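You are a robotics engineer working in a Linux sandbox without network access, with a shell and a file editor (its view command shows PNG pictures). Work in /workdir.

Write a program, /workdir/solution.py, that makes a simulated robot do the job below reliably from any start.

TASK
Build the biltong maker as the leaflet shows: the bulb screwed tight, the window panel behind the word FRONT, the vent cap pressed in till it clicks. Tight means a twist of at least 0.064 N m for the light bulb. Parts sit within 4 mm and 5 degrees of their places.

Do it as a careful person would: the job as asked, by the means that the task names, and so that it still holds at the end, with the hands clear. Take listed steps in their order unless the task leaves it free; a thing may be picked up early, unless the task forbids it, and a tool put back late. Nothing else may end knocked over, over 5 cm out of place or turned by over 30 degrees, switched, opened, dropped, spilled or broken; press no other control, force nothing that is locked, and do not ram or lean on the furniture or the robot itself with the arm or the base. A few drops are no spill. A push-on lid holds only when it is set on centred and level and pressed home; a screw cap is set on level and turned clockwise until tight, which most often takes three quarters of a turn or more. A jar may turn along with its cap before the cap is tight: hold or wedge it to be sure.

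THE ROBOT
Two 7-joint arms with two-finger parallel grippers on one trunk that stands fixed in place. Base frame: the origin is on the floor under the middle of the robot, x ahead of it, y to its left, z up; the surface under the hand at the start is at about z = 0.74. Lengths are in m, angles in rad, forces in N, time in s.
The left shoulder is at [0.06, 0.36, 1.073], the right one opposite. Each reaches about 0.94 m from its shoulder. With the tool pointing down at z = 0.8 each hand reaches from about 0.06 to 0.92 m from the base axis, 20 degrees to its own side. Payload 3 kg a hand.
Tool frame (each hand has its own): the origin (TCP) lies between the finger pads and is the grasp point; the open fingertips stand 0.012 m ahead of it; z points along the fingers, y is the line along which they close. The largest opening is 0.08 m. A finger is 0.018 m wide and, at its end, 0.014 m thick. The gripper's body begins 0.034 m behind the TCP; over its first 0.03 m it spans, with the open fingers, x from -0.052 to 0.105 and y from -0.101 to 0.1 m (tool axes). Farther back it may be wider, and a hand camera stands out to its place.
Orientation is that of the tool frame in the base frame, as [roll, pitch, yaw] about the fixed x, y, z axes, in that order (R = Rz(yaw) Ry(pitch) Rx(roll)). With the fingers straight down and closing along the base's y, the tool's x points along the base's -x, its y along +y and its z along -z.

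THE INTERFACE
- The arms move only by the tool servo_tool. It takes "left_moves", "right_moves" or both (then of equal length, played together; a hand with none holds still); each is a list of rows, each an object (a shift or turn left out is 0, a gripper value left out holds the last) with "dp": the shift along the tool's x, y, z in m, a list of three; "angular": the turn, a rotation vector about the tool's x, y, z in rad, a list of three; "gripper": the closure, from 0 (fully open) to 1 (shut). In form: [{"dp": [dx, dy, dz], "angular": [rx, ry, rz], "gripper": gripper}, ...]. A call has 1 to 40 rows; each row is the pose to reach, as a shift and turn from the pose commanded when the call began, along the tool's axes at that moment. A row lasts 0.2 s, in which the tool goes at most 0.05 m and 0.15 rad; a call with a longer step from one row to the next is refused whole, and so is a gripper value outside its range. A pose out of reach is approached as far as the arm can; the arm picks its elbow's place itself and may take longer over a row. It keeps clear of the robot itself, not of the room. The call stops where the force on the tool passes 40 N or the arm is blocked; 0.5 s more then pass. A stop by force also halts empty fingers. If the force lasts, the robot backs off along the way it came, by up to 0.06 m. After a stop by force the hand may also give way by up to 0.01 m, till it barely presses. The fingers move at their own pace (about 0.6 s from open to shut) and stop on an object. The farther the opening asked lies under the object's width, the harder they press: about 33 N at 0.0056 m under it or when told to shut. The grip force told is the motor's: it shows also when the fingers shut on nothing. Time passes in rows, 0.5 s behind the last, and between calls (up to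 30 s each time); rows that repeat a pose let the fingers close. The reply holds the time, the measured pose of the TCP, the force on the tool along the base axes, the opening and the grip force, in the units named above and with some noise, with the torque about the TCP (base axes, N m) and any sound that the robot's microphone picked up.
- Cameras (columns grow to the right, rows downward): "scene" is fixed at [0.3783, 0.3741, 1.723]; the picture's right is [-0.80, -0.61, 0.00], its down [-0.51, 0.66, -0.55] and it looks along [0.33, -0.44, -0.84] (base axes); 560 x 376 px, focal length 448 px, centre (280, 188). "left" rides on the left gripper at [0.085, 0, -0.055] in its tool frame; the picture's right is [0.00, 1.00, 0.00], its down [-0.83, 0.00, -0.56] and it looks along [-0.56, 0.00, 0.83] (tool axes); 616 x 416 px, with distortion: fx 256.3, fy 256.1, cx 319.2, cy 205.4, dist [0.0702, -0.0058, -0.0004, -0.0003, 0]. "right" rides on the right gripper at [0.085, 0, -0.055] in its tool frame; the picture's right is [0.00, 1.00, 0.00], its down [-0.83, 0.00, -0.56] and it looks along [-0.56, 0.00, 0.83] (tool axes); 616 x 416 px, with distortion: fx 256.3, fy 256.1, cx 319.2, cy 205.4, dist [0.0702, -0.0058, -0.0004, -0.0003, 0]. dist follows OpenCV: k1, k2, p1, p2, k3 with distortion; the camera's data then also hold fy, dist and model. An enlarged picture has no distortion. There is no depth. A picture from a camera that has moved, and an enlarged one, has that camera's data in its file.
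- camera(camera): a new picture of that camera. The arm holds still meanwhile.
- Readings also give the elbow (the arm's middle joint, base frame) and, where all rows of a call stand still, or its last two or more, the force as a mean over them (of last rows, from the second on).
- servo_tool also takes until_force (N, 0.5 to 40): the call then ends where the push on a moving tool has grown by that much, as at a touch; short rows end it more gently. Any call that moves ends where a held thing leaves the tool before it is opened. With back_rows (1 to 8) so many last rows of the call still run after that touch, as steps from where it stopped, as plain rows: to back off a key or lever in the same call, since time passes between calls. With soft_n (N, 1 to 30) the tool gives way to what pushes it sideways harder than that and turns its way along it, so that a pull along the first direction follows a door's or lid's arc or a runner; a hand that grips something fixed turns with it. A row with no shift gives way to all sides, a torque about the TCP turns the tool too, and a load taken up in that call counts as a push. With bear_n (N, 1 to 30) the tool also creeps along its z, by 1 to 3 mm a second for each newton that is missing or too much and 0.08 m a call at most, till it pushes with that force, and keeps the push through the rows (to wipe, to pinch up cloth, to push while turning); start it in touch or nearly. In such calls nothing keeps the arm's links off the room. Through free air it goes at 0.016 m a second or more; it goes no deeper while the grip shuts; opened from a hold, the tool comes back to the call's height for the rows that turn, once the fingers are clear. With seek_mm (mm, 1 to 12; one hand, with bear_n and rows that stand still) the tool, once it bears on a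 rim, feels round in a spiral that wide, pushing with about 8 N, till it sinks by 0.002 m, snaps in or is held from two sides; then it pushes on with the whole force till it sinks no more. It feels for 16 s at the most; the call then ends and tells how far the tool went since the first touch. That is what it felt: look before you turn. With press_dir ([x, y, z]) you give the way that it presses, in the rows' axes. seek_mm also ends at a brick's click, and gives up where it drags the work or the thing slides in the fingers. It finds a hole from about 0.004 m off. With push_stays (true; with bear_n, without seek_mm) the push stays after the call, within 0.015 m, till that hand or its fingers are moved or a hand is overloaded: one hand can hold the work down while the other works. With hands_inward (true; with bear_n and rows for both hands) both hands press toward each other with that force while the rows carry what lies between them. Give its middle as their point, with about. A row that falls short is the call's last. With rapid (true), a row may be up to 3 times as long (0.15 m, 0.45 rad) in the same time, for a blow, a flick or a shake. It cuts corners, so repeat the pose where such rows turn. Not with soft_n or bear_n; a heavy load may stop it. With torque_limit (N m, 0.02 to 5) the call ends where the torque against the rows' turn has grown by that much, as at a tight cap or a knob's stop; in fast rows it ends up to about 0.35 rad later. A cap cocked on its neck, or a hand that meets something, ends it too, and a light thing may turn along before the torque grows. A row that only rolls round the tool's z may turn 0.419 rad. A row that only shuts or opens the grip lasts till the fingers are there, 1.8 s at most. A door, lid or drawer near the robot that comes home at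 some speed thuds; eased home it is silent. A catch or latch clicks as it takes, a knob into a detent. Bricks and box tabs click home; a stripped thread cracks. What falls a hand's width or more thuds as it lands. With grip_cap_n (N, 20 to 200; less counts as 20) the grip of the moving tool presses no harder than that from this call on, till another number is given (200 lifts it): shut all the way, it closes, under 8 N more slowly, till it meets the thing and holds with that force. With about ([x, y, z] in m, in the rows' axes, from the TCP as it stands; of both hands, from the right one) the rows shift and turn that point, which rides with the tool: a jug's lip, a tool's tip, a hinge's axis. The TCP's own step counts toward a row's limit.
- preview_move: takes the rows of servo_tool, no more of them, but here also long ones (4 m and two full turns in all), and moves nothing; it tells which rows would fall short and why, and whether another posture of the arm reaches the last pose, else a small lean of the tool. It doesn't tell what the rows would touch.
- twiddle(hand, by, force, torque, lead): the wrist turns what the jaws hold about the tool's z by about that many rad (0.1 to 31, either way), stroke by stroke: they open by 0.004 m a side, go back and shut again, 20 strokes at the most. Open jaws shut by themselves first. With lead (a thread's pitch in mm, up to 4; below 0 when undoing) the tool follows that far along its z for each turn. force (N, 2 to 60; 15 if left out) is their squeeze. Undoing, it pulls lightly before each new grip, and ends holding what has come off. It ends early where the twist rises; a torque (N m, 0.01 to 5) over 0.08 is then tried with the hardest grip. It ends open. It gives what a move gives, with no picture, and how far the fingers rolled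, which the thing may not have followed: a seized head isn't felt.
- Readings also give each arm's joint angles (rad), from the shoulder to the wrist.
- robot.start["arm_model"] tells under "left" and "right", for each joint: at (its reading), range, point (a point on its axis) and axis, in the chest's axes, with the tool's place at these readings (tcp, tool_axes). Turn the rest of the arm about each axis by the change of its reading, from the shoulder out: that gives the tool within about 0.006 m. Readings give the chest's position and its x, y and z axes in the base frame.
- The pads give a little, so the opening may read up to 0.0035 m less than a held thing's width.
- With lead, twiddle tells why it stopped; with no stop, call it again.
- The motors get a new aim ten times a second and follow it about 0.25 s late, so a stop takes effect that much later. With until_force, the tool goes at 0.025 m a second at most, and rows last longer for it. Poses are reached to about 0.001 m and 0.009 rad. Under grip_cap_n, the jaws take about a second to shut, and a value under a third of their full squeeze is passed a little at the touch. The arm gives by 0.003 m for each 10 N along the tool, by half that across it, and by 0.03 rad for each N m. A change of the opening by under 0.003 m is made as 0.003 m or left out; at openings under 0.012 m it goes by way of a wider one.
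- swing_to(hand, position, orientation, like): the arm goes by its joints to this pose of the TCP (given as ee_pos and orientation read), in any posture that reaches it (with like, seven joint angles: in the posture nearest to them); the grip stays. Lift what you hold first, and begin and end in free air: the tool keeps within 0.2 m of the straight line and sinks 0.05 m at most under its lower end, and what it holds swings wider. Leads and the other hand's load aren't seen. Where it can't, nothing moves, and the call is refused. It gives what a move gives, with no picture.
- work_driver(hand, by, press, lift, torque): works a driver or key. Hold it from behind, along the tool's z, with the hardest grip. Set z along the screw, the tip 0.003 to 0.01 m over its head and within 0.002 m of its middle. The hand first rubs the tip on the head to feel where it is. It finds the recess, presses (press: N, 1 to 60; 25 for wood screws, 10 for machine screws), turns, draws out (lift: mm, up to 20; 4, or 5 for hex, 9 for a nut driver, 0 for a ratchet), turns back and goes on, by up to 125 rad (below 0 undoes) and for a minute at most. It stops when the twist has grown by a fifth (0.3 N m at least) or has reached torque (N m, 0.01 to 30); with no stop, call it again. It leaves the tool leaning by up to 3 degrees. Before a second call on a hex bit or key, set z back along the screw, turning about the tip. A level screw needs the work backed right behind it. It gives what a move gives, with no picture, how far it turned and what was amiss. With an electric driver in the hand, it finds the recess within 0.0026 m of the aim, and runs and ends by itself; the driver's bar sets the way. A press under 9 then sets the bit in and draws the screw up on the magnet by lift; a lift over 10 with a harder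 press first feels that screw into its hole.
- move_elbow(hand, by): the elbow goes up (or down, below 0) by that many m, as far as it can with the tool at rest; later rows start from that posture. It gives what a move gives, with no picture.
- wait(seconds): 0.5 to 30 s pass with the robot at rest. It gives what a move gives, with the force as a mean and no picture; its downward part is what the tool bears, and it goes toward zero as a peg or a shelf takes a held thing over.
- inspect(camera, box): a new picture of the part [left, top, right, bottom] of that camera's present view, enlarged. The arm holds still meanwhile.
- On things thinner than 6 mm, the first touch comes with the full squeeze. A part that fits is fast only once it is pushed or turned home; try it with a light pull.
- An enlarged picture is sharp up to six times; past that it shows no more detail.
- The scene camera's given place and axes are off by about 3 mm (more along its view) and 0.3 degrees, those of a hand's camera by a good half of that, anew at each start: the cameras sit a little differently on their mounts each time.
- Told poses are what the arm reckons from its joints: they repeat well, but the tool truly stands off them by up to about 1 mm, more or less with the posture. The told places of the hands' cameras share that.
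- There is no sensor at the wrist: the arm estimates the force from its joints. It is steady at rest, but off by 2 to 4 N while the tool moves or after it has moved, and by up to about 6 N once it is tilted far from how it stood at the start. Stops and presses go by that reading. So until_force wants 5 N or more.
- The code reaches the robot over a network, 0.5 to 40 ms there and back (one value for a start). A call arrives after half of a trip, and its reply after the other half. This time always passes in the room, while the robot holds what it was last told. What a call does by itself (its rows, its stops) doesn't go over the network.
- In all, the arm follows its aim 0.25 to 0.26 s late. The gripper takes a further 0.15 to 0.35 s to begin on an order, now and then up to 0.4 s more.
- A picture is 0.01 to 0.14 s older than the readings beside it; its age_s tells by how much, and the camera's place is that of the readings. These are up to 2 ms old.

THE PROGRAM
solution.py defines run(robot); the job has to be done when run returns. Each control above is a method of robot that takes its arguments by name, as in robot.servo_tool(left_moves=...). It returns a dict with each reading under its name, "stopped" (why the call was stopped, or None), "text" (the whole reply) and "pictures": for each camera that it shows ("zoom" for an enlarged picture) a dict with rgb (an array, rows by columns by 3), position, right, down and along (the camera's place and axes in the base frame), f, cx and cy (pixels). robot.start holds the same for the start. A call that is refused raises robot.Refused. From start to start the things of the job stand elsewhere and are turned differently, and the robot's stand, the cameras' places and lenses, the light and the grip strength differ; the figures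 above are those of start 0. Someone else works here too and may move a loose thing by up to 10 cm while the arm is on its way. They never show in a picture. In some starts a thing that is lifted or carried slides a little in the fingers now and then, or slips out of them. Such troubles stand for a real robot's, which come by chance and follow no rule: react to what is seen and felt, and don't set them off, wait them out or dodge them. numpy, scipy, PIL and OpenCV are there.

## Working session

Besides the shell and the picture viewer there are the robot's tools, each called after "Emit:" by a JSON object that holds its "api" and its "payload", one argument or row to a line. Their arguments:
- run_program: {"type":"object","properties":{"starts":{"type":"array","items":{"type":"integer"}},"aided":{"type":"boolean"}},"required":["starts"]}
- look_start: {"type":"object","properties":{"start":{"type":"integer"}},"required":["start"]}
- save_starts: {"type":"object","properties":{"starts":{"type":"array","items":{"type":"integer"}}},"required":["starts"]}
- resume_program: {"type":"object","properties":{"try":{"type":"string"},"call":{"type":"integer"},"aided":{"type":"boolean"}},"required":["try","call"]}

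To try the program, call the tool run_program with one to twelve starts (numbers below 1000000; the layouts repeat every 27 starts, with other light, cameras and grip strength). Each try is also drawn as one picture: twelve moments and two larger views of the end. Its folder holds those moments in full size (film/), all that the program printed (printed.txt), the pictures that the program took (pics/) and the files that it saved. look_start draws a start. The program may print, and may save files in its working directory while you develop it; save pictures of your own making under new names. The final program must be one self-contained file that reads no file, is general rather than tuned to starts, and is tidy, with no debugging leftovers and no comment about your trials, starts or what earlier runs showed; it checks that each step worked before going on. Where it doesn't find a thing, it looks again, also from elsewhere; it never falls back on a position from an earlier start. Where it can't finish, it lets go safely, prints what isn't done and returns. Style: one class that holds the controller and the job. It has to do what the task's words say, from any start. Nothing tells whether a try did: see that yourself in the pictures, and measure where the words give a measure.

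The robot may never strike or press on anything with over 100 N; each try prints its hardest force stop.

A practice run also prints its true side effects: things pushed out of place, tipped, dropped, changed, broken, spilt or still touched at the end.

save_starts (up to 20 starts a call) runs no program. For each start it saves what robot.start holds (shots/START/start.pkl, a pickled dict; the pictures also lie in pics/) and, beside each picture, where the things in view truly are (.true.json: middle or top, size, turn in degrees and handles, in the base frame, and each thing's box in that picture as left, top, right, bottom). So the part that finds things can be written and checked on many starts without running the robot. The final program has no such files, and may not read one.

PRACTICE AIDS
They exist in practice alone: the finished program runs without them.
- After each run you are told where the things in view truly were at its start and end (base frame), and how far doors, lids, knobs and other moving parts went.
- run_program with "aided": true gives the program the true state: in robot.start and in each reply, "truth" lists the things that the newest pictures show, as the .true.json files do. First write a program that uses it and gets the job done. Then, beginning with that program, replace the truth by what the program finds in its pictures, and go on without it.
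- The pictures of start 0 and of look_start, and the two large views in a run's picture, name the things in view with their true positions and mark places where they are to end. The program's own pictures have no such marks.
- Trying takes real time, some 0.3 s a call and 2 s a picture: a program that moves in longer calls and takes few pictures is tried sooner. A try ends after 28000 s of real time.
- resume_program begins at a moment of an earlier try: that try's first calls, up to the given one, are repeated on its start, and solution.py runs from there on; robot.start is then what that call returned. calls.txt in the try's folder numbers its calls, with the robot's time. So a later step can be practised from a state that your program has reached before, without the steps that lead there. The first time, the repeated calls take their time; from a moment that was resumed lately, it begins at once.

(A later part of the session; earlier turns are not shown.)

```bash
cd /workdir && cat src/20_vision.py
```

```text
def make_view(picture, hand, tool_pose, hands):
    """A picture with its camera's told place on the hand and the hands that may hide things."""
    camera = np.eye(4)
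    camera[:3] = np.array([picture[key] for key in ("right", "down", "along", "position")]).T
    light = cv2.GaussianBlur(picture["rgb"].astype(np.float32), (0, 0), 0.6) + 8
    return SimpleNamespace(light=light, focal=picture["f"], hand=hand, hands=hands,
                           centre=np.array([picture["cx"], picture["cy"]]) - 0.5,
                           tool=tool_pose, lens=inverse(tool_pose) @ camera, camera=camera, maps={},
                           known=None)


def project(view, points):
    local = apply(inverse(view.camera), points)
    return local[..., :2] / np.maximum(local[..., 2:], 1e-3) * view.focal + view.centre


def in_picture(view, pixels):
    return ((pixels > 2) & (pixels < np.array(view.light.shape[1::-1]) - 3)).all(-1)


def sample(image, pixels):
    flat = pixels.reshape(-1, pixels.shape[-2], 2).astype(np.float32)
    values = cv2.remap(image, flat, None, cv2.INTER_LINEAR, borderMode=cv2.BORDER_REPLICATE)
    return values.reshape(pixels.shape[:-1] + image.shape[2:])


def hidden(eye, points, things, skin=0.0007):
    """Which of the points the things hide from the eye."""
    blocked = np.zeros(points.shape[:-1], bool)
    for item in things:
        into = inverse(item.pose)
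        start = apply(into, eye)
        rays = apply(into, points) - start
        rays[np.abs(rays) < 1e-9] = 1e-9
        for low, high in item.shape.boxes:
            if ((low < start) & (start < high)).all():
                continue
            first, second = (low + skin - start) / rays, (high - skin - start) / rays
            enter, leave = np.minimum(first, second).max(-1), np.maximum(first, second).min(-1)
            blocked |= (enter < leave) & (enter > 0) & (enter < 1)
    return blocked


def colour_map(view, name):
    """How surely each pixel shows the named colour, from 0 to 1."""
    red, green, blue = np.log(np.moveaxis(view.light, -1, 0))
    warm, light = red - blue, (red + green + blue) / 3

    def above(value, level, width):
        return np.clip((value - level) / width + 0.5, 0, 1)

    leaf = above(green - (red + blue) / 2, 0.12, 0.06) * (1 - above(warm, 0.15, 0.1))
    wood, table = above(warm, 0.22, 0.12), above(-warm, 0.2, 0.1) * (1 - leaf)
    plain = np.clip(1 - wood - table - leaf, 0, 1)
    level = np.median(light[table > 0.5]) if (table > 0.5).any() else np.median(light)
    white = plain * above(light, min(level + 0.25, 5.4), 0.2)
    return {"wood": wood, "table": table, "green": leaf, "plain": plain, "white": white,
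            "grey": plain - white, "tinted": 1 - plain, "solid": 1 - table,
            "dark": above(level - light, 0.45, 0.4) * (1 - table)}[name].astype(np.float32)


def colours(view, name):
    """A view's map of the named colour, or with "free" of what no hand covers; each is made once."""
    if name not in view.maps:
        view.maps[name] = free_pixels(view) if name == "free" else colour_map(view, name)
    return view.maps[name]


def plan_view(views, name, height, grid):
    """The named colour as the views show it at this height, and where they show it at all."""
    points = np.dstack([grid, np.full(grid.shape[:2], height)])
    total, weight = np.zeros((2,) + grid.shape[:2], np.float32)
    for view in views:
        eye, pixels = view.camera[:3, 3], project(view, points)
        steep = unit(eye - points)[..., 2] ** 6
        seen = steep * in_picture(view, pixels) * sample(colours(view, "free"), pixels)
        total += seen * sample(colours(view, name), pixels)
        weight += seen
    return (total + 0.003) / (weight + 0.01)


def bare_table(views, spots, step=0.005):
    """Which of the spots the views show as table; small marks and gleams on it don't count."""
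    low, high = spots.min((0, 1)) - 0.03, spots.max((0, 1)) + 0.03
    grid = np.dstack(np.meshgrid(*map(np.arange, low, high, (step, step)), indexing="ij"))
    table = (plan_view(views, "table", TABLE, grid) > 0.5).astype(np.uint8)
    table = cv2.morphologyEx(table, cv2.MORPH_CLOSE, np.ones((5, 5), np.uint8))
    cells = np.round((spots - low) / step).astype(int)
    return table[cells[..., 0], cells[..., 1]] > 0


def free_pixels(view):
    """A mask of the pixels that no hand covers."""
    mask = np.ones(view.light.shape[:2], np.float32)
    for hand in view.hands:
        for corners in hand.shape.boxes:
            points = apply(hand.pose, box_skin(corners, 0.03))
            points = points[apply(inverse(view.camera), points)[:, 2] > 0.03]
            if len(points):
                hull = cv2.convexHull(project(view, points).astype(np.int32))
                cv2.fillConvexPoly(mask, hull, 0.0)
    return mask


def scan(views, kind, height, count, step=0.003):
    """The likeliest places of a kind of thing standing at this height, with their scores."""
    form = SHAPES[kind]
    pad = int(0.19 / step)
    xs, ys = (np.arange(low - pad * step, high + pad * step, step) for low, high in WORKSPACE)
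    grid = np.dstack(np.meshgrid(xs, ys, indexing="ij"))
    maps = [plan_view(views, name, height + points[0, 2], grid) for name, points in form.marks]
    rows, columns = len(xs) - 2 * pad, len(ys) - 2 * pad
    yaws = np.arange(-90, 90, 3.0) if form.period else [0.0]
    best, best_yaw = np.zeros((2, rows, columns), np.float32)
    for yaw in yaws:
        score = np.ones((rows, columns), np.float32)
        for colours, (_, points) in zip(maps, form.marks):
            cells = np.round(apply(turn("z", yaw), points)[:, :2] / step).astype(int) + pad
            score *= 0.1 + 0.9 * sum(colours[i:i + rows, j:j + columns] for i, j in cells) / len(cells)
        best_yaw[score > best] = yaw
        best = np.maximum(best, score)
    found = []
    for _ in range(count):
        i, j = np.unravel_index(best.argmax(), best.shape)
        pose = shift(xs[i + pad], ys[j + pad], height) @ turn("z", best_yaw[i, j])
        found.append((float(best[i, j]) ** (1 / len(maps)), pose))
        cv2.circle(best, (int(j), int(i)), int(0.012 / step), 0.0, -1)
    return found


def likeness(views, item):
    """How well the colours in the views suit a thing at its pose, from 0 to 1."""
    scores = []
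    for name, points in item.shape.marks:
        spots = apply(item.pose, points)
        scores.append(0.1 + 0.9 * plan_view(views, name, spots[0, 2], spots[None, :, :2]).mean())
    return np.prod(scores) ** (1 / len(scores))


def core_shown(views, item, poses, others):
    """For each pose of a thing, the share of its core that has the right colour in the views."""
    if not item.shape.core:
        return np.ones(len(poses))
    name, points = item.shape.core
    spots = np.array([apply(pose, points) for pose in poses])
    total = weight = np.full(len(poses), 0.01)
    for view in views:
        pixels = project(view, spots)
        seen = in_picture(view, pixels) & ~hidden(view.camera[:3, 3], spots, [*others, *view.hands])
        total, weight = total + dot(seen, sample(colours(view, name), pixels)), weight + seen.sum(1)
    return total / weight


def lines_of(item, eye):
    """The pieces of line that a thing shows to an eye, in the thing's frame."""
    eye = apply(inverse(item.pose), eye)
    lines = [item.shape.pieces]
    for *ends, radii in item.shape.cones:
        axis, sight = np.subtract(ends[1], ends[0]), eye - ends[0]
        side = np.cross(unit(axis), sight)
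        facing = (radii[0] + (radii[1] - radii[0]) * (sight @ axis) / (axis @ axis)) / np.linalg.norm(side)
        if abs(facing) < 0.9:
            front, flank = facing * unit(np.cross(side, axis)), np.sqrt(1 - facing ** 2) * unit(side)
            lines.append(pieces([ends + np.outer(radii, front + way * flank) for way in (1, -1)]))
    for centre, radius in item.shape.balls:
        sight = eye - centre
        share = radius / np.linalg.norm(sight)
        across = unit(np.cross(sight, (0.3, 0.1, 1)))
        axes = np.array([across, np.cross(unit(sight), across), unit(sight)])
        rim = np.array(ring(radius * np.sqrt(1 - share ** 2), radius * share)) @ axes
        lines.append(rim[rim.mean(1)[:, 2] > -0.5 * radius] + centre)
    return np.concatenate(lines)


def known_lines(view, things):
    """A mask of the pixels on the lines that these things show in a view."""
    mask, eye = np.zeros(view.light.shape[:2], np.float32), view.camera[:3, 3]
    for item in things:
        lines = apply(item.pose, lines_of(item, eye))
        depths = apply(inverse(view.camera), lines)[..., 2].min(1)
        shown = (depths > 0.03) & ~hidden(eye, lines.mean(1), things)
        for ends, depth in zip(project(view, lines[shown]), depths[shown]):
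            cv2.line(mask, *np.round(ends).astype(int).tolist(), 1.0, 2 + int(0.002 * view.focal / depth))
    return mask


def lever(frame, points, gradients):
    """How values with these gradients at these points change with a twist in this frame."""
    local = gradients @ frame[:3, :3]
    return np.c_[local, np.cross(apply(inverse(frame), points), local)]


def trace(view, item, others, reach, peaks=6):
    """Looks for edges in a picture, up to reach to both sides of each visible line of a thing."""
    eye = view.camera[:3, 3]
    lines = apply(item.pose, lines_of(item, eye))
    near = np.linalg.norm(lines.mean(1) - eye, axis=1) < 0.05
    lines = np.concatenate([lines[~near], pieces(lines[near], 0.006)])
    ends = project(view, lines)
    length = np.linalg.norm(ends[:, 1] - ends[:, 0], axis=1)
    depth = apply(inverse(view.camera), lines.mean(1))[:, 2]
    keep = in_picture(view, ends).all(1) & (length > 1.5) & (depth > LEAST_DEPTH)
    tested = lines[:, :1] + np.array([0.1, 0.5, 0.9])[:, None] * (lines[:, 1:] - lines[:, :1])
    keep[keep] = ~hidden(eye, tested[keep], [item, *others, *view.hands]).any(1)
    if keep.sum() < 3:
        return None
    lines, ends, length, depth = lines[keep], ends[keep], length[keep], depth[keep]
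    along, pixel = ends[:, 1] - ends[:, 0], depth / view.focal
    normal = unit(along[:, ::-1] * (1, -1))
    half = int(np.clip(reach / np.median(pixel), 4, 90))
    spots = ends[:, :1] + np.linspace(0.1, 0.9, 8)[:, None] * along[:, None]
    steps = np.arange(-half - 2, half + 3)
    spots = spots[:, :, None] + steps[:, None] * normal[:, None, None]
    profile = sample(view.light, spots).mean(1)
    slope = np.linalg.norm(profile[:, 2:] ** 1.5 - profile[:, :-2] ** 1.5, axis=-1)
    before, at, after = slope[:, :-2], slope[:, 1:-1], slope[:, 2:]
    contrast = np.linalg.norm(np.log(profile[:, 3:-1] / profile[:, 1:-3]), axis=-1)
    if view.known is not None:
        contrast *= sample(view.known, spots).mean(1)[:, 2:-2] < 0.7
    crest = np.where((at >= before) & (at > after) & (contrast > 0.025), contrast, 0)
    place = steps[2:-2] + (before - after) / np.minimum(2 * (before - 2 * at + after), -1e-6)
    order = np.argsort(-crest, axis=1)[:, :peaks]
    crest, place = (np.take_along_axis(values, order, 1) for values in (crest, place))
    middle = lines.mean(1)
    sideways = np.c_[normal, -dot(normal, project(view, middle) - view.centre) / view.focal]
    return SimpleNamespace(view=view, item=item, points=middle, pixel=pixel,
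                           gradients=sideways @ view.camera[:3, :3].T,
                           weight=np.clip(length / 12, 0.3, 1), strength=crest / (crest + 0.12),
                           offsets=np.where(crest > 0, place, 0) * pixel[:, None])


def settle(traces, rows, sigmas, spent, starts, scales):
    """From each start, the steps that bring the lines onto nearby edges, and how each line matches.

    rows tell how each line moves with the unknowns, sigmas how far these may be off, and spent
    how far they have gone already.
    """
    offsets, strength, pixel, weight = (np.concatenate([getattr(t, key) for t in traces])
                                        for key in ("offsets", "strength", "pixel", "weight"))
    noise = np.hypot(0.0005, 0.5 * pixel)
    steps = starts
    for scale in scales:
        width = np.hypot(scale, 0.7 * pixel)[:, None]
        gaps = offsets - (steps @ rows.T)[..., None]
        pull = strength / (1 + (gaps / width) ** 2) ** 2
        pick = pull.argmax(-1)
        aims = offsets[np.arange(len(offsets)), pick]
        match = pull.max(-1) * weight
        weighted = rows.T * (match / np.hypot(noise, scale / 2) ** 2)[:, None]
        normal = weighted @ rows + np.diag(sigmas ** -2.0)
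        right = dot(weighted, aims[:, None]) - spent / sigmas ** 2
        steps = np.linalg.solve(normal, right[..., None])[..., 0]
    return steps, match, weight


def fit(views, loose, fixed, mounts, calibrate=False):
    """Moves the loose things till their lines lie on the edges in the views.

    loose holds pairs of a thing and how far its pose may be off, as a shift and a turn in its
    pivot's frame; if the base is among them, the parts built into it go along with it. Each view's
    camera gives a little too; with calibrate, so do the camera mounts. Each loose thing gets a
    quality, from 0 to 1.
    """
    items = [item for item, _ in loose]
    sigmas = [np.r_[sigma[:3], np.radians(sigma[3:])] + 1e-5 for _, sigma in loose]
    sigmas += [VIEW_ERROR] * len(views) + [MOUNT_ERROR * (1 if calibrate else 1e-3)] * len(HANDS)
    sigmas = np.array(sigmas)
    spent = np.zeros_like(sigmas)
    priors, told = [item.pose for item in items], dict(mounts)
    random = np.random.default_rng(0)
    base = next((i for i, item in enumerate(items) if item.kind == "base"), None)
    riders = [i for i, item in enumerate(items) if item.seat is not None and base is not None]

    def around(i):
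        return [other for other in (*items, *fixed) if other is not items[i]]

    def placed(i, step):
        return priors[i] @ items[i].pivot @ twist(step) @ inverse(items[i].pivot)

    def place_all():
        for i, item in enumerate(items):
            item.pose = placed(i, spent[i])
        for i in riders:
            items[i].pose = items[base].pose @ inverse(priors[base]) @ items[i].pose
        for hand, step in zip(HANDS, spent[-len(HANDS):]):
            mounts[hand] = told[hand] @ CAMERA @ twist(step) @ inverse(CAMERA)
        for view, step in zip(views, spent[len(items):]):
            view.camera = view.tool @ mounts[view.hand] @ view.lens @ twist(step)

    def improve(chosen, reach, starts, scales):
        place_all()
        traces, rows = [], []
        for (v, view), i in product(enumerate(views), chosen):
            found = trace(view, items[i], around(i), reach)
            if found:
                block = np.zeros((len(found.points),) + sigmas.shape)
                joints = {i: (1, items[i].pose @ items[i].pivot), len(items) + v: (-1, view.camera),
                          HANDS.index(view.hand) - len(HANDS): (-1, view.tool @ CAMERA)}
                if i in riders and base in chosen:
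                    joints[base] = 1, items[base].pose @ items[base].pivot
                for index, (sign, frame) in joints.items():
                    block[:, index] = sign * lever(frame, found.points, found.gradients)
                traces.append(found)
                rows.append(block.reshape(len(block), -1))
        if not traces:
            return
        steps, match, weight = settle(traces, np.vstack(rows), sigmas.ravel(), spent.ravel(),
                                      starts.reshape(len(starts), -1), scales)
        totals = spent + steps.reshape(starts.shape)
        owners = np.concatenate([[id(t.item)] * len(t.points) for t in traces])
        for i in chosen:
            poses = [placed(i, total[i]) for total in totals]
            match[:, owners == id(items[i])] *= core_shown(views, items[i], poses, around(i))[:, None]
        best = (match.sum(1) - 0.15 * ((totals / sigmas) ** 2).sum((1, 2))).argmax()
        moved = [*chosen, *range(len(items), len(spent))]
        spent[moved] = totals[best, moved]
        for i in chosen:
            own = owners == id(items[i])
            items[i].quality = match[best, own].sum() / (weight[own].sum() + 2)

    for i, item in sorted(enumerate(items), key=lambda pair: pair[0] != base and pair[0] not in riders):
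        item.quality = 0.0
        size = np.linalg.norm(item.shape.skin - item.pivot[:3, 3], axis=1).max()
        play = sigmas[i, :3].max() + size * sigmas[i, 3:].max()
        starts = np.zeros((80,) + sigmas.shape)
        starts[1:, i] = random.normal(size=(79, 6)) * sigmas[i]
        first = np.clip(play / 4, 0.001, 0.004)
        improve([i, *riders] if i == base else [i], 2 * play + 0.004, starts, np.geomspace(first, 0.0007, 7))
    for scale in (0.001, 0.0006):
        improve(range(len(items)), 0.004, np.zeros((1,) + sigmas.shape), [scale, 0.0005, 0.0004])
    place_all()


def leeway(item):
    """How far a loose thing may be off from where it was seen."""
    if item.kind in PANELS:
        return STANDING
    return ROUGHLY if abs(item.pose[2, 2]) > 0.8 else DROPPED


def lean_of(item, base_pose):
    """The angle by which a built-in panel leans; other parts don't lean."""
    top = apply(inverse(base_pose @ item.seat) @ item.pose, (0, 0, PANEL_HEIGHT))
    return -np.degrees(top[1] / PANEL_HEIGHT) if item.kind in PANELS else 0.0


def resting(item, things, ceiling):
    """The pose in which a thing comes to lie on the table, or on what is under the ceiling."""
    reach, depth = item.shape.skin.max(0), item.shape.skin[:, 2].min()
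    foot = box_skin(box(reach[0], reach[1], (depth, depth)), 0.008)
    foot = foot if item.shape.period else foot[np.hypot(*foot.T[:2]) < reach[0]]
    place = shift(*item.pose[:2, 3]) @ turn("z", heading(item.pose))
    tops = np.full(len(foot), TABLE)
    for other in things:
        spots = apply(inverse(other.pose) @ place, foot)[:, :2]
        for low, high in other.shape.boxes + (0, 0, other.pose[2, 3]):
            over = ((low[:2] < spots) & (spots < high[:2])).all(1) & (high[2] < ceiling)
            tops[over] = np.maximum(tops[over], high[2])
    leans = [turn("xy", angles) for angles in product(sorted(range(-16, 17, 2), key=abs), repeat=2)]
    heights = [round((tops - apply(lean, foot)[:, 2]).max(), 4) for lean in leans]
    return shift(z=min(heights)) @ place @ leans[np.argmin(heights)]


def overlaps(item, things, depth):
    """Whether a thing reaches this deep into one of the others; a rod may lie in its rest."""
    things = [other for other in things if {other.kind, item.kind} != {"rest", "rod"}]
    depth = min(depth, np.ptp(item.shape.skin, axis=0).min() / 3)
    return clearance(item.pose[None], item.shape.boxes, things)[0] < -depth
```

```bash
cd /workdir && cat src/30_motion.py
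```

```text
def wide_seat(end):
    """The seat of the back panel (1) or the window (-1) in the base's frame."""
    return shift(end * GROOVE_X, 0, GROOVE_FLOOR) @ turn("z", -90 * end)


def gauze_seat(end):
    return shift(0, end * GROOVE_Y, GROOVE_FLOOR) @ turn("z", 90 + 90 * end)


def rod_seat(notch):
    return shift(notch * NOTCH_PITCH, 0, GROOVE_FLOOR + NOTCH_FLOOR + ROD_RADIUS)


def walls(base_pose):
    """The room that the four panels will take, with some to spare."""
    return obstacle(base_pose, *(corners for side in (1, -1) for corners in (
        box((side * 0.063, side * 0.082), 0.122, (0, BOX_TOP)),
        box(0.082, (side * 0.09, side * 0.122), (0, BOX_TOP)))))


CLUTTER = obstacle(np.eye(4), box((0.4, 2), 2, (0, TABLE + COLLAR_TOP)))


class Builder:
    """The robot's controller, what it knows of the table, and the steps of the job."""

    def __init__(self, robot):
        self.robot, self.now = robot, robot.start
        chest = shift(*self.now["chest position"])
        chest[:3, :3] = np.transpose(self.now["chest axes"])
        self.models = {hand: {**self.now["arm_model"][hand], "chest": chest} for hand in HANDS}
        self.shoulders = {hand: apply(chest, self.models[hand]["point"][0]) for hand in HANDS}
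        self.lenses = self.now["pictures"]
        self.mounts = {hand: np.eye(4) for hand in HANDS}
        self.held = dict.fromkeys(HANDS)
        self.courses = {hand: [] for hand in HANDS}
        self.room = [obstacle(np.eye(4), box((0.4, 2), 2, (0, TABLE - GRAZE)))]
        self.things = []
        self.base = self.base_start = None
        self.views = []
        self.passes = {}
        self.dead_ends = []
        self.sounds = []
        self.random = np.random.default_rng(0)

    # Moving

    def call(self, name, **arguments):
        reply = getattr(self.robot, name)(**arguments)
        self.now = {**self.now, **reply}
        self.sounds += [line for line in reply["text"].splitlines() if line.startswith("heard")]
        for hand, item in self.held.items():
            if item:
                item.pose = self.pose(hand) @ inverse(item.pivot)
                if (self.width(hand) < min(HANDLING[item.kind].width, 2 * PANEL_HALF) / 2
                        or "left the tool" in (reply.get("stopped") or "")):
                    self.forget_hold(hand)
                    raise RuntimeError(f"the {item.kind} slipped out of the fingers")
        return reply

    def forget_hold(self, hand):
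        if self.held[hand]:
            self.held[hand].pivot, self.held[hand] = np.eye(4), None

    def hand_with(self, item):
        return next((hand for hand in HANDS if self.held[hand] is item), None)

    def pose(self, hand):
        return shift(*self.now[hand + "_ee_pos"]) @ turn("xyz", np.degrees(self.now[hand + "_orientation"]))

    def width(self, hand):
        return self.now[hand + "_width"]

    def joints(self, hand):
        return np.array(self.now[hand + "_joint angles"])

    def others(self, *items):
        return [other for other in self.things if not any(other is item for item in items)]

    def arm(self, hand):
        """The hand and its arm where they are, as obstacles."""
        _, points, axes = linkage(self.models[hand], self.joints(hand))
        upper = frames(points[[1]], axes[[3]], unit(points[[3]] - points[1]))
        links = [(self.pose(hand)[None], hand_boxes(self.width(hand))),
                 *links_at(hand, self.models[hand], [self.joints(hand)]),
                 (upper, [box(0.07, 0.07, (-0.07, UPPER_ARM))])]
        return [obstacle(poses[0], *boxes) for poses, boxes in links]

    def arm_at(self, hand, *poses):
        """The hand and its arm at each of the tool poses, with the elbow up, as obstacles."""
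        return [obstacle(place, *boxes) for places, boxes in self.limbs(hand, np.array(poses)) for place in places]

    def limbs(self, hand, poses):
        return [(poses, hand_boxes(OPEN)), *arm_links(hand, self.shoulders[hand], poses)[1]]

    def margins(self, hand, poses, width, things, load=None):
        """For each tool pose: the reach to spare, the arm's clearance, and that of fingers and load."""
        spare, links = arm_links(hand, self.shoulders[hand], poses)
        things, boxes = things + self.room, hand_boxes(width)
        body = [clearance(poses, boxes[:5], things)]
        body += [clearance(places, corners, things) for places, corners in links]
        tip = clearance(poses, boxes[5:], things)
        if load:
            tip = np.minimum(tip, clearance(poses @ inverse(load.pivot), load.shape.boxes, things))
        return spare, np.min(body, axis=0), tip

    def follow(self, hand, path, width=None, **options):
        """Sends the tool through the poses, one to a row, and tells whether it got through."""
        grip = {} if width is None else {"gripper": float(np.clip(1 - width / OPEN, 0, 1))}
        for first in range(0, len(path), 40):
            part = path[first:first + 40]
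            steps = [untwist(inverse(self.pose(hand)) @ pose) for pose in part]
            rows = [{"dp": step[:3].tolist(), "angular": step[3:].tolist(), **grip} for step in steps]
            self.call("servo_tool", **{hand + "_moves": rows}, **options)
            if self.now["stopped"] or distance(self.pose(hand), part[-1]) > 10:
                return False
        return True

    def move(self, hand, *goals, step=None, **options):
        """Moves the tool straight from goal to goal."""
        stops = [tool_angles(hand, pose) for pose in (self.pose(hand), *goals)]
        step = step or (0.022 if self.held[hand] else 0.038)
        return self.follow(hand, path_through(stops, step, ease=True), **options)

    def set_width(self, hand, width):
        closure = float(np.clip(1 - width / OPEN, 0, 1))
        self.call("servo_tool", **{hand + "_moves": [{"gripper": closure}, {}]})

    def path_to(self, hand, *stops):
        """The tool's pose, and from there on the poses by which it passes the stops."""
        here = self.pose(hand)
        return np.concatenate([here[None], path_through([tool_angles(hand, here), *stops], 0.02)])

    def lack_of_room(self, hand, way, things, berth):
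        """How far a way is from being clear; near its ends it may be as tight as it is there."""
        path = self.path_to(hand, *way)
        ramp = 0.004 * np.arange(len(path)) - 0.003
        margins = np.array(self.margins(hand, path, self.width(hand), things, self.held[hand]))
        wanted = np.minimum(margins[:, :1] + ramp, margins[:, -1:] + ramp[::-1])
        wanted = np.minimum(wanted, [[0.012], [0.018], [berth]])
        return ((wanted - margins) * np.where(margins > 0.003, 0.5, 1)).max()

    def route(self, hand, goal, things, berth=0.018, bends=0):
        """How far the best way to the goal is from being clear, and its stops, as tool angles.

        The fingers and what they hold keep the given berth from the things. If no plain way is
        clear, the best one is bent so many times at random, and each change for the better is kept.
        """
        ways = ways_between(tool_angles(hand, self.pose(hand)), tool_angles(hand, goal))
        least, best = np.inf, None
        for way in ways + [None] * bends:
            way = way or bent(best, self.random)
            lack = self.lack_of_room(hand, way, things, berth)
            if lack < least:
                least, best = lack, way
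            if lack <= 0:
                break
        return least, best

    def travel(self, hand, *course):
        """Takes the tool to the first pose of a course, ready to go on straight through the rest."""
        other, things = OTHER[hand], self.others(self.held[hand])
        self.courses[hand] = course
        if not self.held[other] and not self.parked(other) and self.crosses(hand, course, things):
            self.park(other)
        self.go(hand, course[0], things)
        if len(course) > 1:
            path = self.path_to(hand, *(tool_angles(hand, pose) for pose in course[1:]))
            self.swing(hand, self.best_swing(hand, path, things + self.arm(other), 10)[2])

    def crosses(self, hand, course, things):
        """Whether the way to a course, or the course itself, leads close by the other arm."""
        _, way = self.route(hand, course[0], things)
        path = self.path_to(hand, *way, *(tool_angles(hand, pose) for pose in course))
        _, *alone = self.margins(hand, path, OPEN, [], self.held[hand])
        _, *beside = self.margins(hand, path, OPEN, self.arm(OTHER[hand]), self.held[hand])
        return (np.array(beside) < np.minimum(alone, 0.03)).any()

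    def go(self, hand, goal, things):
        things = things + self.arm(OTHER[hand])
        wishes = [([CLUTTER], 0.04, 0), ([CLUTTER], 0.018, 100), ([], 0.018, 400)]
        for clutter, berth, bends in wishes[not self.held[hand]:]:
            lack, way = self.route(hand, goal, things + clutter, berth, bends)
            if lack <= 0:
                break
        if lack > 0.01:
            raise RuntimeError(f"the {hand} hand finds no clear way")
        for stop in way[1:]:
            self.advance(hand, stop, things)

    def advance(self, hand, end, things):
        """Goes one leg of a way, in parts if the elbow would else drift into something."""
        path = self.path_to(hand, end)
        cost, lack, swing = self.best_swing(hand, path, things, 30)
        if cost > 0.003 and len(path) > 6:
            self.advance(hand, (tool_angles(hand, path[0]) + end) / 2, things)
            self.advance(hand, end, things)
        elif lack > 0.02:
            raise RuntimeError(f"the {hand} elbow finds no clear way")
        else:
            self.swing(hand, swing)
            if not self.move(hand, path[-1]):
                self.move(hand, path[0])
                raise RuntimeError(f"the {hand} hand was stopped on its way")

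    def best_swing(self, hand, path, things, swivel_left):
        """How to swing the elbow so that it stays clear, though it drifts round, along the path.

        It gives a cost, the clearance or reach that is still lacking, and the joint angles to pass.
        At the path's end the elbow should be no farther round than swivel_left.
        """
        def gaps(links):
            return np.min([clearance(places, boxes, things + self.room) for places, boxes in links], 0)

        model, options = self.models[hand], []
        wanted = np.minimum(gaps(arm_links(hand, self.shoulders[hand], path)[1]) - 0.004, 0.025)
        for third in (self.joints(hand)[2], 0, 0.3, -0.3, 0.6, -0.6, 0.9, -0.9):
            swing = joints_round(model, self.joints(hand), third)
            postures, miss = joints_along(model, swing[-1], path)
            before, after = (gaps(links_at(hand, model, part)) for part in (swing, postures))
            lack = max(min(before[0], wanted[0]) - before.min(), (wanted - after).max(), miss - 0.002, 0)
            drift = max(abs(swivel_of(model, postures[-1])) - swivel_left, 40 * (abs(postures[-1][2]) - 1), 0)
            options.append((lack + drift / 2000, lack, swing))
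            if options[-1][0] < 0.001:
                break
        return min(options, key=lambda option: option[0])

    def swing(self, hand, postures):
        """Swings the elbow through the postures, in steps so small that the tool keeps its place."""
        place = {"position": self.now[hand + "_ee_pos"], "orientation": self.now[hand + "_orientation"]}
        for angles in postures[:0:-12][::-1]:
            self.call("swing_to", hand=hand, like=angles.tolist(), **place)

    def parked(self, hand):
        return np.linalg.norm(self.pose(hand)[:3, 3] - PARK[hand]) < 0.02

    def park(self, hand):
        self.go(hand, tool(PARK[hand]), self.others(self.held[hand]))
```

```bash
cd /workdir && cat src/40_look.py
```

```text
    # Looking

    def look(self, hand, points=None):
        """An enlarged picture of the points, or of nearly all that the hand's camera sees."""
        lens = self.lenses[hand]
        size = np.array(lens["rgb"].shape[1::-1])
        low, high = size * (0.1, 0), size * (0.9, 0.8)
        if points is not None:
            local = apply(inverse(self.pose(hand) @ CAMERA), points)
            spots = np.clip(local[:, :2] / np.maximum(local[:, 2:], 0.02), -1.3, 1.3)
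            spots *= 1 + lens["dist"][0] * dot(spots, spots)[:, None]
            pixels = spots * lens["f"] + (lens["cx"], lens["cy"])
            low = np.clip(pixels.min(0) - 15, 0, size - 70)
            high = np.clip(pixels.max(0) + 15, low + 70, size)
        reply = self.call("inspect", camera=hand, box=[int(value) for value in (*low, *high)])
        hands = [self.arm(hand)[0], *self.arm(OTHER[hand])]
        view = make_view(reply["pictures"]["zoom"], hand, self.pose(hand), hands)
        view.camera = view.tool @ self.mounts[hand] @ view.lens
        return view

    def vantage(self, hand, points, azimuth, elevation, away, taken=()):
        """A free tool pose from which the camera sees the points, looking about the given way.

        It had better see them from another side than the views that are taken already.
        """
        options = product(np.arange(-90, 91, 15), range(-9, 76, 12), (-0.05, 0, 0.07, 0.15),
                          (0, 25, -25), (0, 15))
        around, dips, farther, aside, raised = np.array(list(options)).T
        sights = sight_line(azimuth + around, dips)
        eyes = (points.min(0) + points.max(0)) / 2 - sights * (away + farther[:, None])
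        poses = tool_poses(np.c_[eyes, azimuth + around + aside, 0 * aside, 56 - dips + raised])
        poses = poses @ shift(*-CAMERA[:3, 3])
        cost = (angle_between(sights, sight_line(azimuth, elevation)) / 25 + 5 * np.abs(farther)
                + np.abs(aside) / 100 + raised / 100)
        for view in taken:
            cost += 2 * shortfall(angle_between(sights, unit(points.mean(0) - view.camera[:3, 3])), 35)
        for end in self.dead_ends:
            cost += 2 * shortfall(np.linalg.norm((poses - end)[:, :3, 3], axis=1), 0.15)
        other, load = OTHER[hand], self.held[OTHER[hand]]
        arm = self.arm(other) if load else []
        ahead = self.arm_at(other, *(self.courses[other][-2:] if load else [tool(PARK[other])]))
        spare, body, tip = self.margins(hand, poses, OPEN, self.things + arm + ahead)
        cost += shortfall(spare - 0.015, 0.03) + shortfall(np.minimum(body, tip) - 0.02, 0.028)
        cost += FORBIDDEN * (poses[:, 0, 3] < NEAREST)
        order = np.argsort(cost)[:60]
        for i in order:
            local = apply(inverse(poses[i] @ CAMERA), points)
            outside = (np.abs(local[:, :2]) > local[:, 2:] * (1.1, 0.75)).any(1)
            screens = [*self.others(load), *arm, obstacle(poses[i], *hand_boxes(OPEN))]
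            cost[i] += 4 * (outside | hidden(eyes[i], points, screens, skin=0.002)).mean()
        best = order[cost[order].argmin()]
        return poses[best], cost[best]

    def observe(self, hand, points, azimuth, elevation, away=0.3, frame=None, taken=()):
        """Goes to see the points, and takes a picture of the frame's points or of these."""
        pose, cost = self.vantage(hand, points, azimuth, elevation, away, taken)
        if cost >= FORBIDDEN:
            raise RuntimeError(f"the {hand} hand finds no place to look from")
        self.dead_ends.append(pose)
        self.travel(hand, pose)
        self.dead_ends.pop()
        return self.look(hand, points if frame is None else frame)

    def refit(self, views, *loose, calibrate=False):
        """Fits things to the views, and tells whether all of them were found there."""
        items, before = [item for item, _ in loose], self.base.pose
        for item in items:
            if item.seat is not None:
                item.pose = before @ item.seat @ turn("x", lean_of(item, before))
        fit(views, loose, self.others(*items), self.mounts, calibrate)
        for item in self.others(*items):
            if item.seat is not None:
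                item.pose = self.base.pose @ inverse(before) @ item.pose
        for hand, item in self.held.items():
            if item:
                item.pivot = inverse(item.pose) @ self.pose(hand)
        return all(item.quality > FOUND for item in items)

    def search(self, views, kind, things, level=TABLE, dropped=False):
        """The best thing of a kind in the views that overlaps none of these things, or None.

        It stands at the given level, or, if it was dropped, on whatever lies about there.
        """
        height = level + {"bulb": 0.004, "rod": 0.013}.get(kind, 0)
        guesses, found = [], []
        for score, pose in scan(views, kind, height, {"rod": 20, "holder": 10}.get(kind, 3)):
            if kind == "rod":
                pose[2, 3] = level + (ROD_ON_REST if self.on_rest(pose) else ROD_RADIUS)
            if score > LIKELY:
                guesses.append((thing(kind, pose), ROUGHLY))
                lying = resting(thing(kind, pose), things, level + 0.04) if dropped else pose
                if distance(lying, pose) > 2:
                    guesses.append((thing(kind, lying), DROPPED))
        for item, sigma in guesses:
            if not overlaps(item, things, 0.012):
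                standing = self.in_slots(item, "window") if kind == "holder" else []
                fit(views, [(item, sigma)], things + standing, self.mounts)
                score = likeness(views, item)
                if score > ALIKE and item.quality > FOUND and not overlaps(item, things, 0.003):
                    found.append((score * item.quality, item))
        return max(found, key=lambda pair: pair[0])[1] if found else None

    def search_toppled(self, views, kind, things, level):
        """The ways in which the views may show a round part toppled over, at about this level."""
        middle, rise, falls = FALLS[kind]
        found = []
        for score, pose in scan(views, kind, level + rise - middle, 2):
            centre = resting(thing(kind, pose), things, level + 0.04)[:3, 3] + (0, 0, rise)
            for fall in falls if score > LIKELY else []:
                item = thing(kind, shift(*centre) @ fall @ shift(z=-middle))
                item.pivot = inverse(item.pose) @ shift(*centre)
                fit(views, [(item, TOPPLED)], things, self.mounts)
                found.append(item)
        return [item for item in found if not overlaps(item, things, 0.004)]

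    def on_rest(self, pose):
        return any((np.abs(apply(inverse(rest.pose), pose[:3, 3])[:2]) < (0.045, 0.05)).all()
                   for rest in self.all_of("rest"))

    def all_of(self, *kinds):
        return [item for item in self.things if item.kind in kinds]

    def in_slots(self, holder, kind):
        return [thing(kind, holder.pose @ shift(0, SLOT_PITCH * (slot - 1.5), SLOT_FLOOR))
                for slot in range(4)]

    def overview(self, stations):
        """Pictures of the table from above, the hands at each pair of places in turn."""
        views = []
        for station in stations:
            for hand, (x, y) in station.items():
                if not self.held[hand]:
                    self.travel(hand, tool((x, y, 1.23), tilt=-8))
                    views.append(self.look(hand))
        return views

    def rise(self):
        """Takes both hands up from where they start, to see the table from above."""
        for hand in HANDS:
            x, y, z = self.pose(hand)[:3, 3]
            self.move(hand, tool((max(x, 0.5), y, z + 0.02)), tool((max(x, 0.55), min(y, 0.3), 1.2)))

    def survey(self):
        """Finds all the parts, the holder, the rod rest and what stands round them."""
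        self.things, self.room = [], self.room[:1]
        self.views = self.overview(STATIONS)
        self.base = self.discover("base")
        self.find_room(self.views)
        self.discover("lid")
        holder = self.discover("holder")
        self.things += self.in_slots(holder, "window")
        self.calibrate(self.views)
        self.base_start = self.base.pose
        self.find_panels(self.views)
        for kind in ("pan", "rest", "rod", "rod", "rod", "cap"):
            self.discover(kind)
        self.room.append(obstacle(self.discover("bulb").pose, *disc_boxes(0.02, (-0.004, 0.02))))

    def discover(self, kind):
        """Adds a thing of this kind to those that are known, looking from elsewhere if need be."""
        item = self.search(self.views, kind, self.things)
        if not item:
            self.views += self.overview(MORE_STATIONS)
            item = self.search(self.views, kind, self.things)
        if not item:
            raise RuntimeError(f"no {kind} is to be seen")
        self.things.append(item)
        return item

    def find_room(self, views):
        """Takes what lies left of the table's edge, and the paper behind the base, as tall obstacles."""
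        xs, ys = np.arange(0.5, 1.2, 0.005), np.arange(-0.8, 0.9, 0.005)
        grid = np.dstack(np.meshgrid(xs, ys, indexing="ij"))
        table = plan_view(views, "table", TABLE, grid)[xs < 0.8] > 0.6
        boxes = [box((-1, 2), (ys[table.mean(0) > 0.3].max(), 2), (0, 2))]
        paper = (plan_view(views, "plain", TABLE, grid) > 0.7).astype(np.uint8)
        paper = cv2.morphologyEx(paper, cv2.MORPH_OPEN, np.ones((2, 10), np.uint8))
        x, y, _ = self.base.pose[:3, 3]
        for left in np.arange(y + 0.1, y - 0.6, -0.1):
            rows = paper[:, (ys <= left) & (ys > left - 0.1)].any(1) & (xs > x + 0.12)
            if rows.any():
                foot = xs[rows.argmax()]
                boxes += [box((foot + lean, 2), (left - 0.1, left), (0, TABLE + height))
                          for lean, height in ((0, 0.1), (0.02, 0.2), (0.04, 0.28))]
        self.room.append(obstacle(np.eye(4), *boxes))

    def calibrate(self, views):
        """Looks at the base from several sides to learn how the cameras sit, and where FRONT is."""
        socket = apply(self.base.pose, [(0, 0, UPRIGHT_TOP - 0.03)])
        frame = apply(self.base.pose, self.base.shape.skin)
        close = []
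        for hand in reversed(HANDS):
            for azimuth, elevation in ((15, 75), (80, 55), (0, 40)):
                close.append(self.observe(hand, socket, -SIDE[hand] * azimuth, elevation, 0.28, frame))
        if not self.refit(close + views, (self.base, ROUGHLY), calibrate=True):
            raise RuntimeError("the base is not where it was seen")
        face = np.array(list(product([-0.085], np.linspace(-0.06, 0.06, 120), np.linspace(0.01, 0.026, 12))))
        light = sample(close[-1].light, project(close[-1], apply(self.base.pose, face))).mean(-1)
        if (light < 0.7 * np.percentile(light, 70)).mean() < 0.05:
            self.base.pose = self.base.pose @ turn("z", 180)

    def find_panels(self, views):
        """Tells which panel stands in each slot of the holder, and how."""
        holder = self.all_of("holder")[0]
        frame = apply(holder.pose, box_skin(box(0.123, 0.1, (0, BOX_TOP)), 1))
        tops = apply(holder.pose, box_skin(box((-0.1, 0), 0.08, (0.15, BOX_TOP)), 1))
        views = views + [self.observe("left", tops, heading(holder.pose) + aside, 45, 0.33, frame)
                         for aside in (-20, 10)]
        if not self.refit(views, (holder, ROUGHLY)):
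            raise RuntimeError("the holder is not where it was seen")
        self.things = self.others(*self.all_of("window"))
        panels = self.in_slots(holder, "window")
        for slot, blank in enumerate(panels):
            options = [thing("window", blank.pose), thing("gauze", blank.pose),
                       thing("gauze", blank.pose @ turn("z", 180))]
            for option in options:
                fit(views, [(option, STANDING)], self.things + panels[:slot] + panels[slot + 1:], self.mounts)
            panels[slot] = max(options, key=lambda option: option.quality)
        wide = [panel for panel in panels if panel.kind == "window"]
        if len(wide) != 2:
            raise RuntimeError("the holder doesn't hold two wide and two gauze panels")
        edge = dots(0.1, (0, 0), PANEL_HEIGHT, 0.01)
        green = colours(views[-1], "green")
        max(wide, key=lambda panel: sample(green, project(views[-1], apply(panel.pose, edge))).mean()).kind = "back"
        self.things += panels

    def look_round(self, item, directions):
        """Pictures of a thing from these directions, each by the free hand that gets there best."""
        views, points = [], skin_of(item)
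        for azimuth, elevation in directions:
            cost, hand = min((self.vantage(hand, points, azimuth, elevation, 0.35)[1], hand)
                             for hand in HANDS if not self.held[hand])
            if cost < FORBIDDEN:
                frame = apply(shift(*item.pose[:3, 3]), box_skin(box(0.12, 0.12, 0), 1))
                views.append(self.observe(hand, points, azimuth, elevation, 0.35, np.vstack([points, frame]), views))
        return views

    def find_again(self, part):
        """Looks over the table anew, for this part above all, and follows what has been moved."""
        views, holder = self.overview(STATIONS), part and self.hand_with(part)
        if holder:
            self.fit_held(holder, [self.look(holder), *self.look_round(part, [(0, 20), (60, 20)])])
        elif part:
            views += self.look_round(thing(part.kind, self.landings(part)[0]), [(0, 75), (0, 45)])
        for item in self.all_of("base", "holder", "lid", "pan", "rest", "rod", "bulb", "cap", *PANELS):
            if item.seat is None and item is not part:
                self.follow_up(item, views)
        if part and not holder and not self.follow_up(part, views, dropped=True):
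            if not self.follow_up(part, views + self.overview(MORE_STATIONS), dropped=True):
                raise RuntimeError(f"the {part.kind} is nowhere to be seen")

    def fit_held(self, hand, views, *anchors):
        """Finds out how the held part lies in the fingers, even if it has slid a good way."""
        item = best = self.held[hand]
        self.refit(views, (item, HANDLING[item.kind].held), *anchors)
        for pose in slides(item):
            slid = thing(item.kind, pose)
            slid.pivot = item.pivot
            fit(views, [(slid, SLID)], self.others(item), self.mounts)
            best = slid if slid.quality > best.quality + 0.2 / len(views) else best
        if best is not item:
            item.pose, item.pivot = best.pose, inverse(best.pose) @ self.pose(hand)
            self.refit(views, (item, HANDLING[item.kind].held), *anchors)

    def landings(self, item):
        """Where a part may have fallen: straight down from where it was last, or in or by a seat."""
        below = resting(item, self.others(item), skin_of(item)[:, 2].min() + 0.003)
        misses = shift(), shift(z=0.01), shift(0.017, 0, 0.01), shift(-0.017, 0, 0.01)
        return [below, *(self.base.pose @ miss @ seat for miss in misses for seat in item.seats)]

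    def follow_up(self, item, views, dropped=False):
        """Finds a thing where it was, or else wherever it fits better, and tells whether it did."""
        riders = [other for other in self.things if self.rides_on(other, item)]
        things, levels = self.others(item, *riders), [TABLE]
        guesses = [(item.pose, leeway(item)), (item.home, leeway(item))]
        if dropped:
            views = [SimpleNamespace(**{**vars(view), "known": known_lines(view, things)}) for view in views]
            guesses += [(pose, DROPPED) for pose in (item.pose, item.home, *self.landings(item))]
            levels += [lid.pose[2, 3] + LID_TOP for lid in self.all_of("lid") if lid.seat is not None]
        options = [thing(item.kind, pose) for pose, _ in guesses]
        for option, (_, sigma) in zip(options, guesses):
            fit(views, [(option, sigma)], things + riders, self.mounts)
        if item.kind == "rod":
            options[2:] = [option for option in options[2:] if not overlaps(option, things, 0.004)]
        if item.kind not in PANELS:
            options += [self.search(views, item.kind, things, level, dropped) for level in levels]
        for level in levels if dropped and item.kind in FALLS else []:
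            options += self.search_toppled(views, item.kind, things, level)
        best = max(filter(None, options), key=lambda option: option.quality + 0.03 * (option is options[0]))
        if best.quality > FOUND and (dropped or best is not options[0] or item.kind in PANELS):
            if item.shape.period == 180 and abs(wrap(heading(best.pose) - heading(item.pose))) > 90:
                best.pose = best.pose @ turn("z", 180)
            for rider in riders:
                rider.pose = rider.home = best.pose @ inverse(item.pose) @ rider.pose
            item.pose = item.home = best.pose
        return best.quality > FOUND

    def rides_on(self, item, carrier):
        """Whether a thing goes along when the base or the holder is moved."""
        if carrier.kind == "holder":
            inside = np.abs(apply(inverse(carrier.pose), item.pose[:3, 3])) < (0.1, 0.1, 0.02)
            return item.kind in PANELS and inside.all()
        return carrier.kind == "base" and item.seat is not None
```

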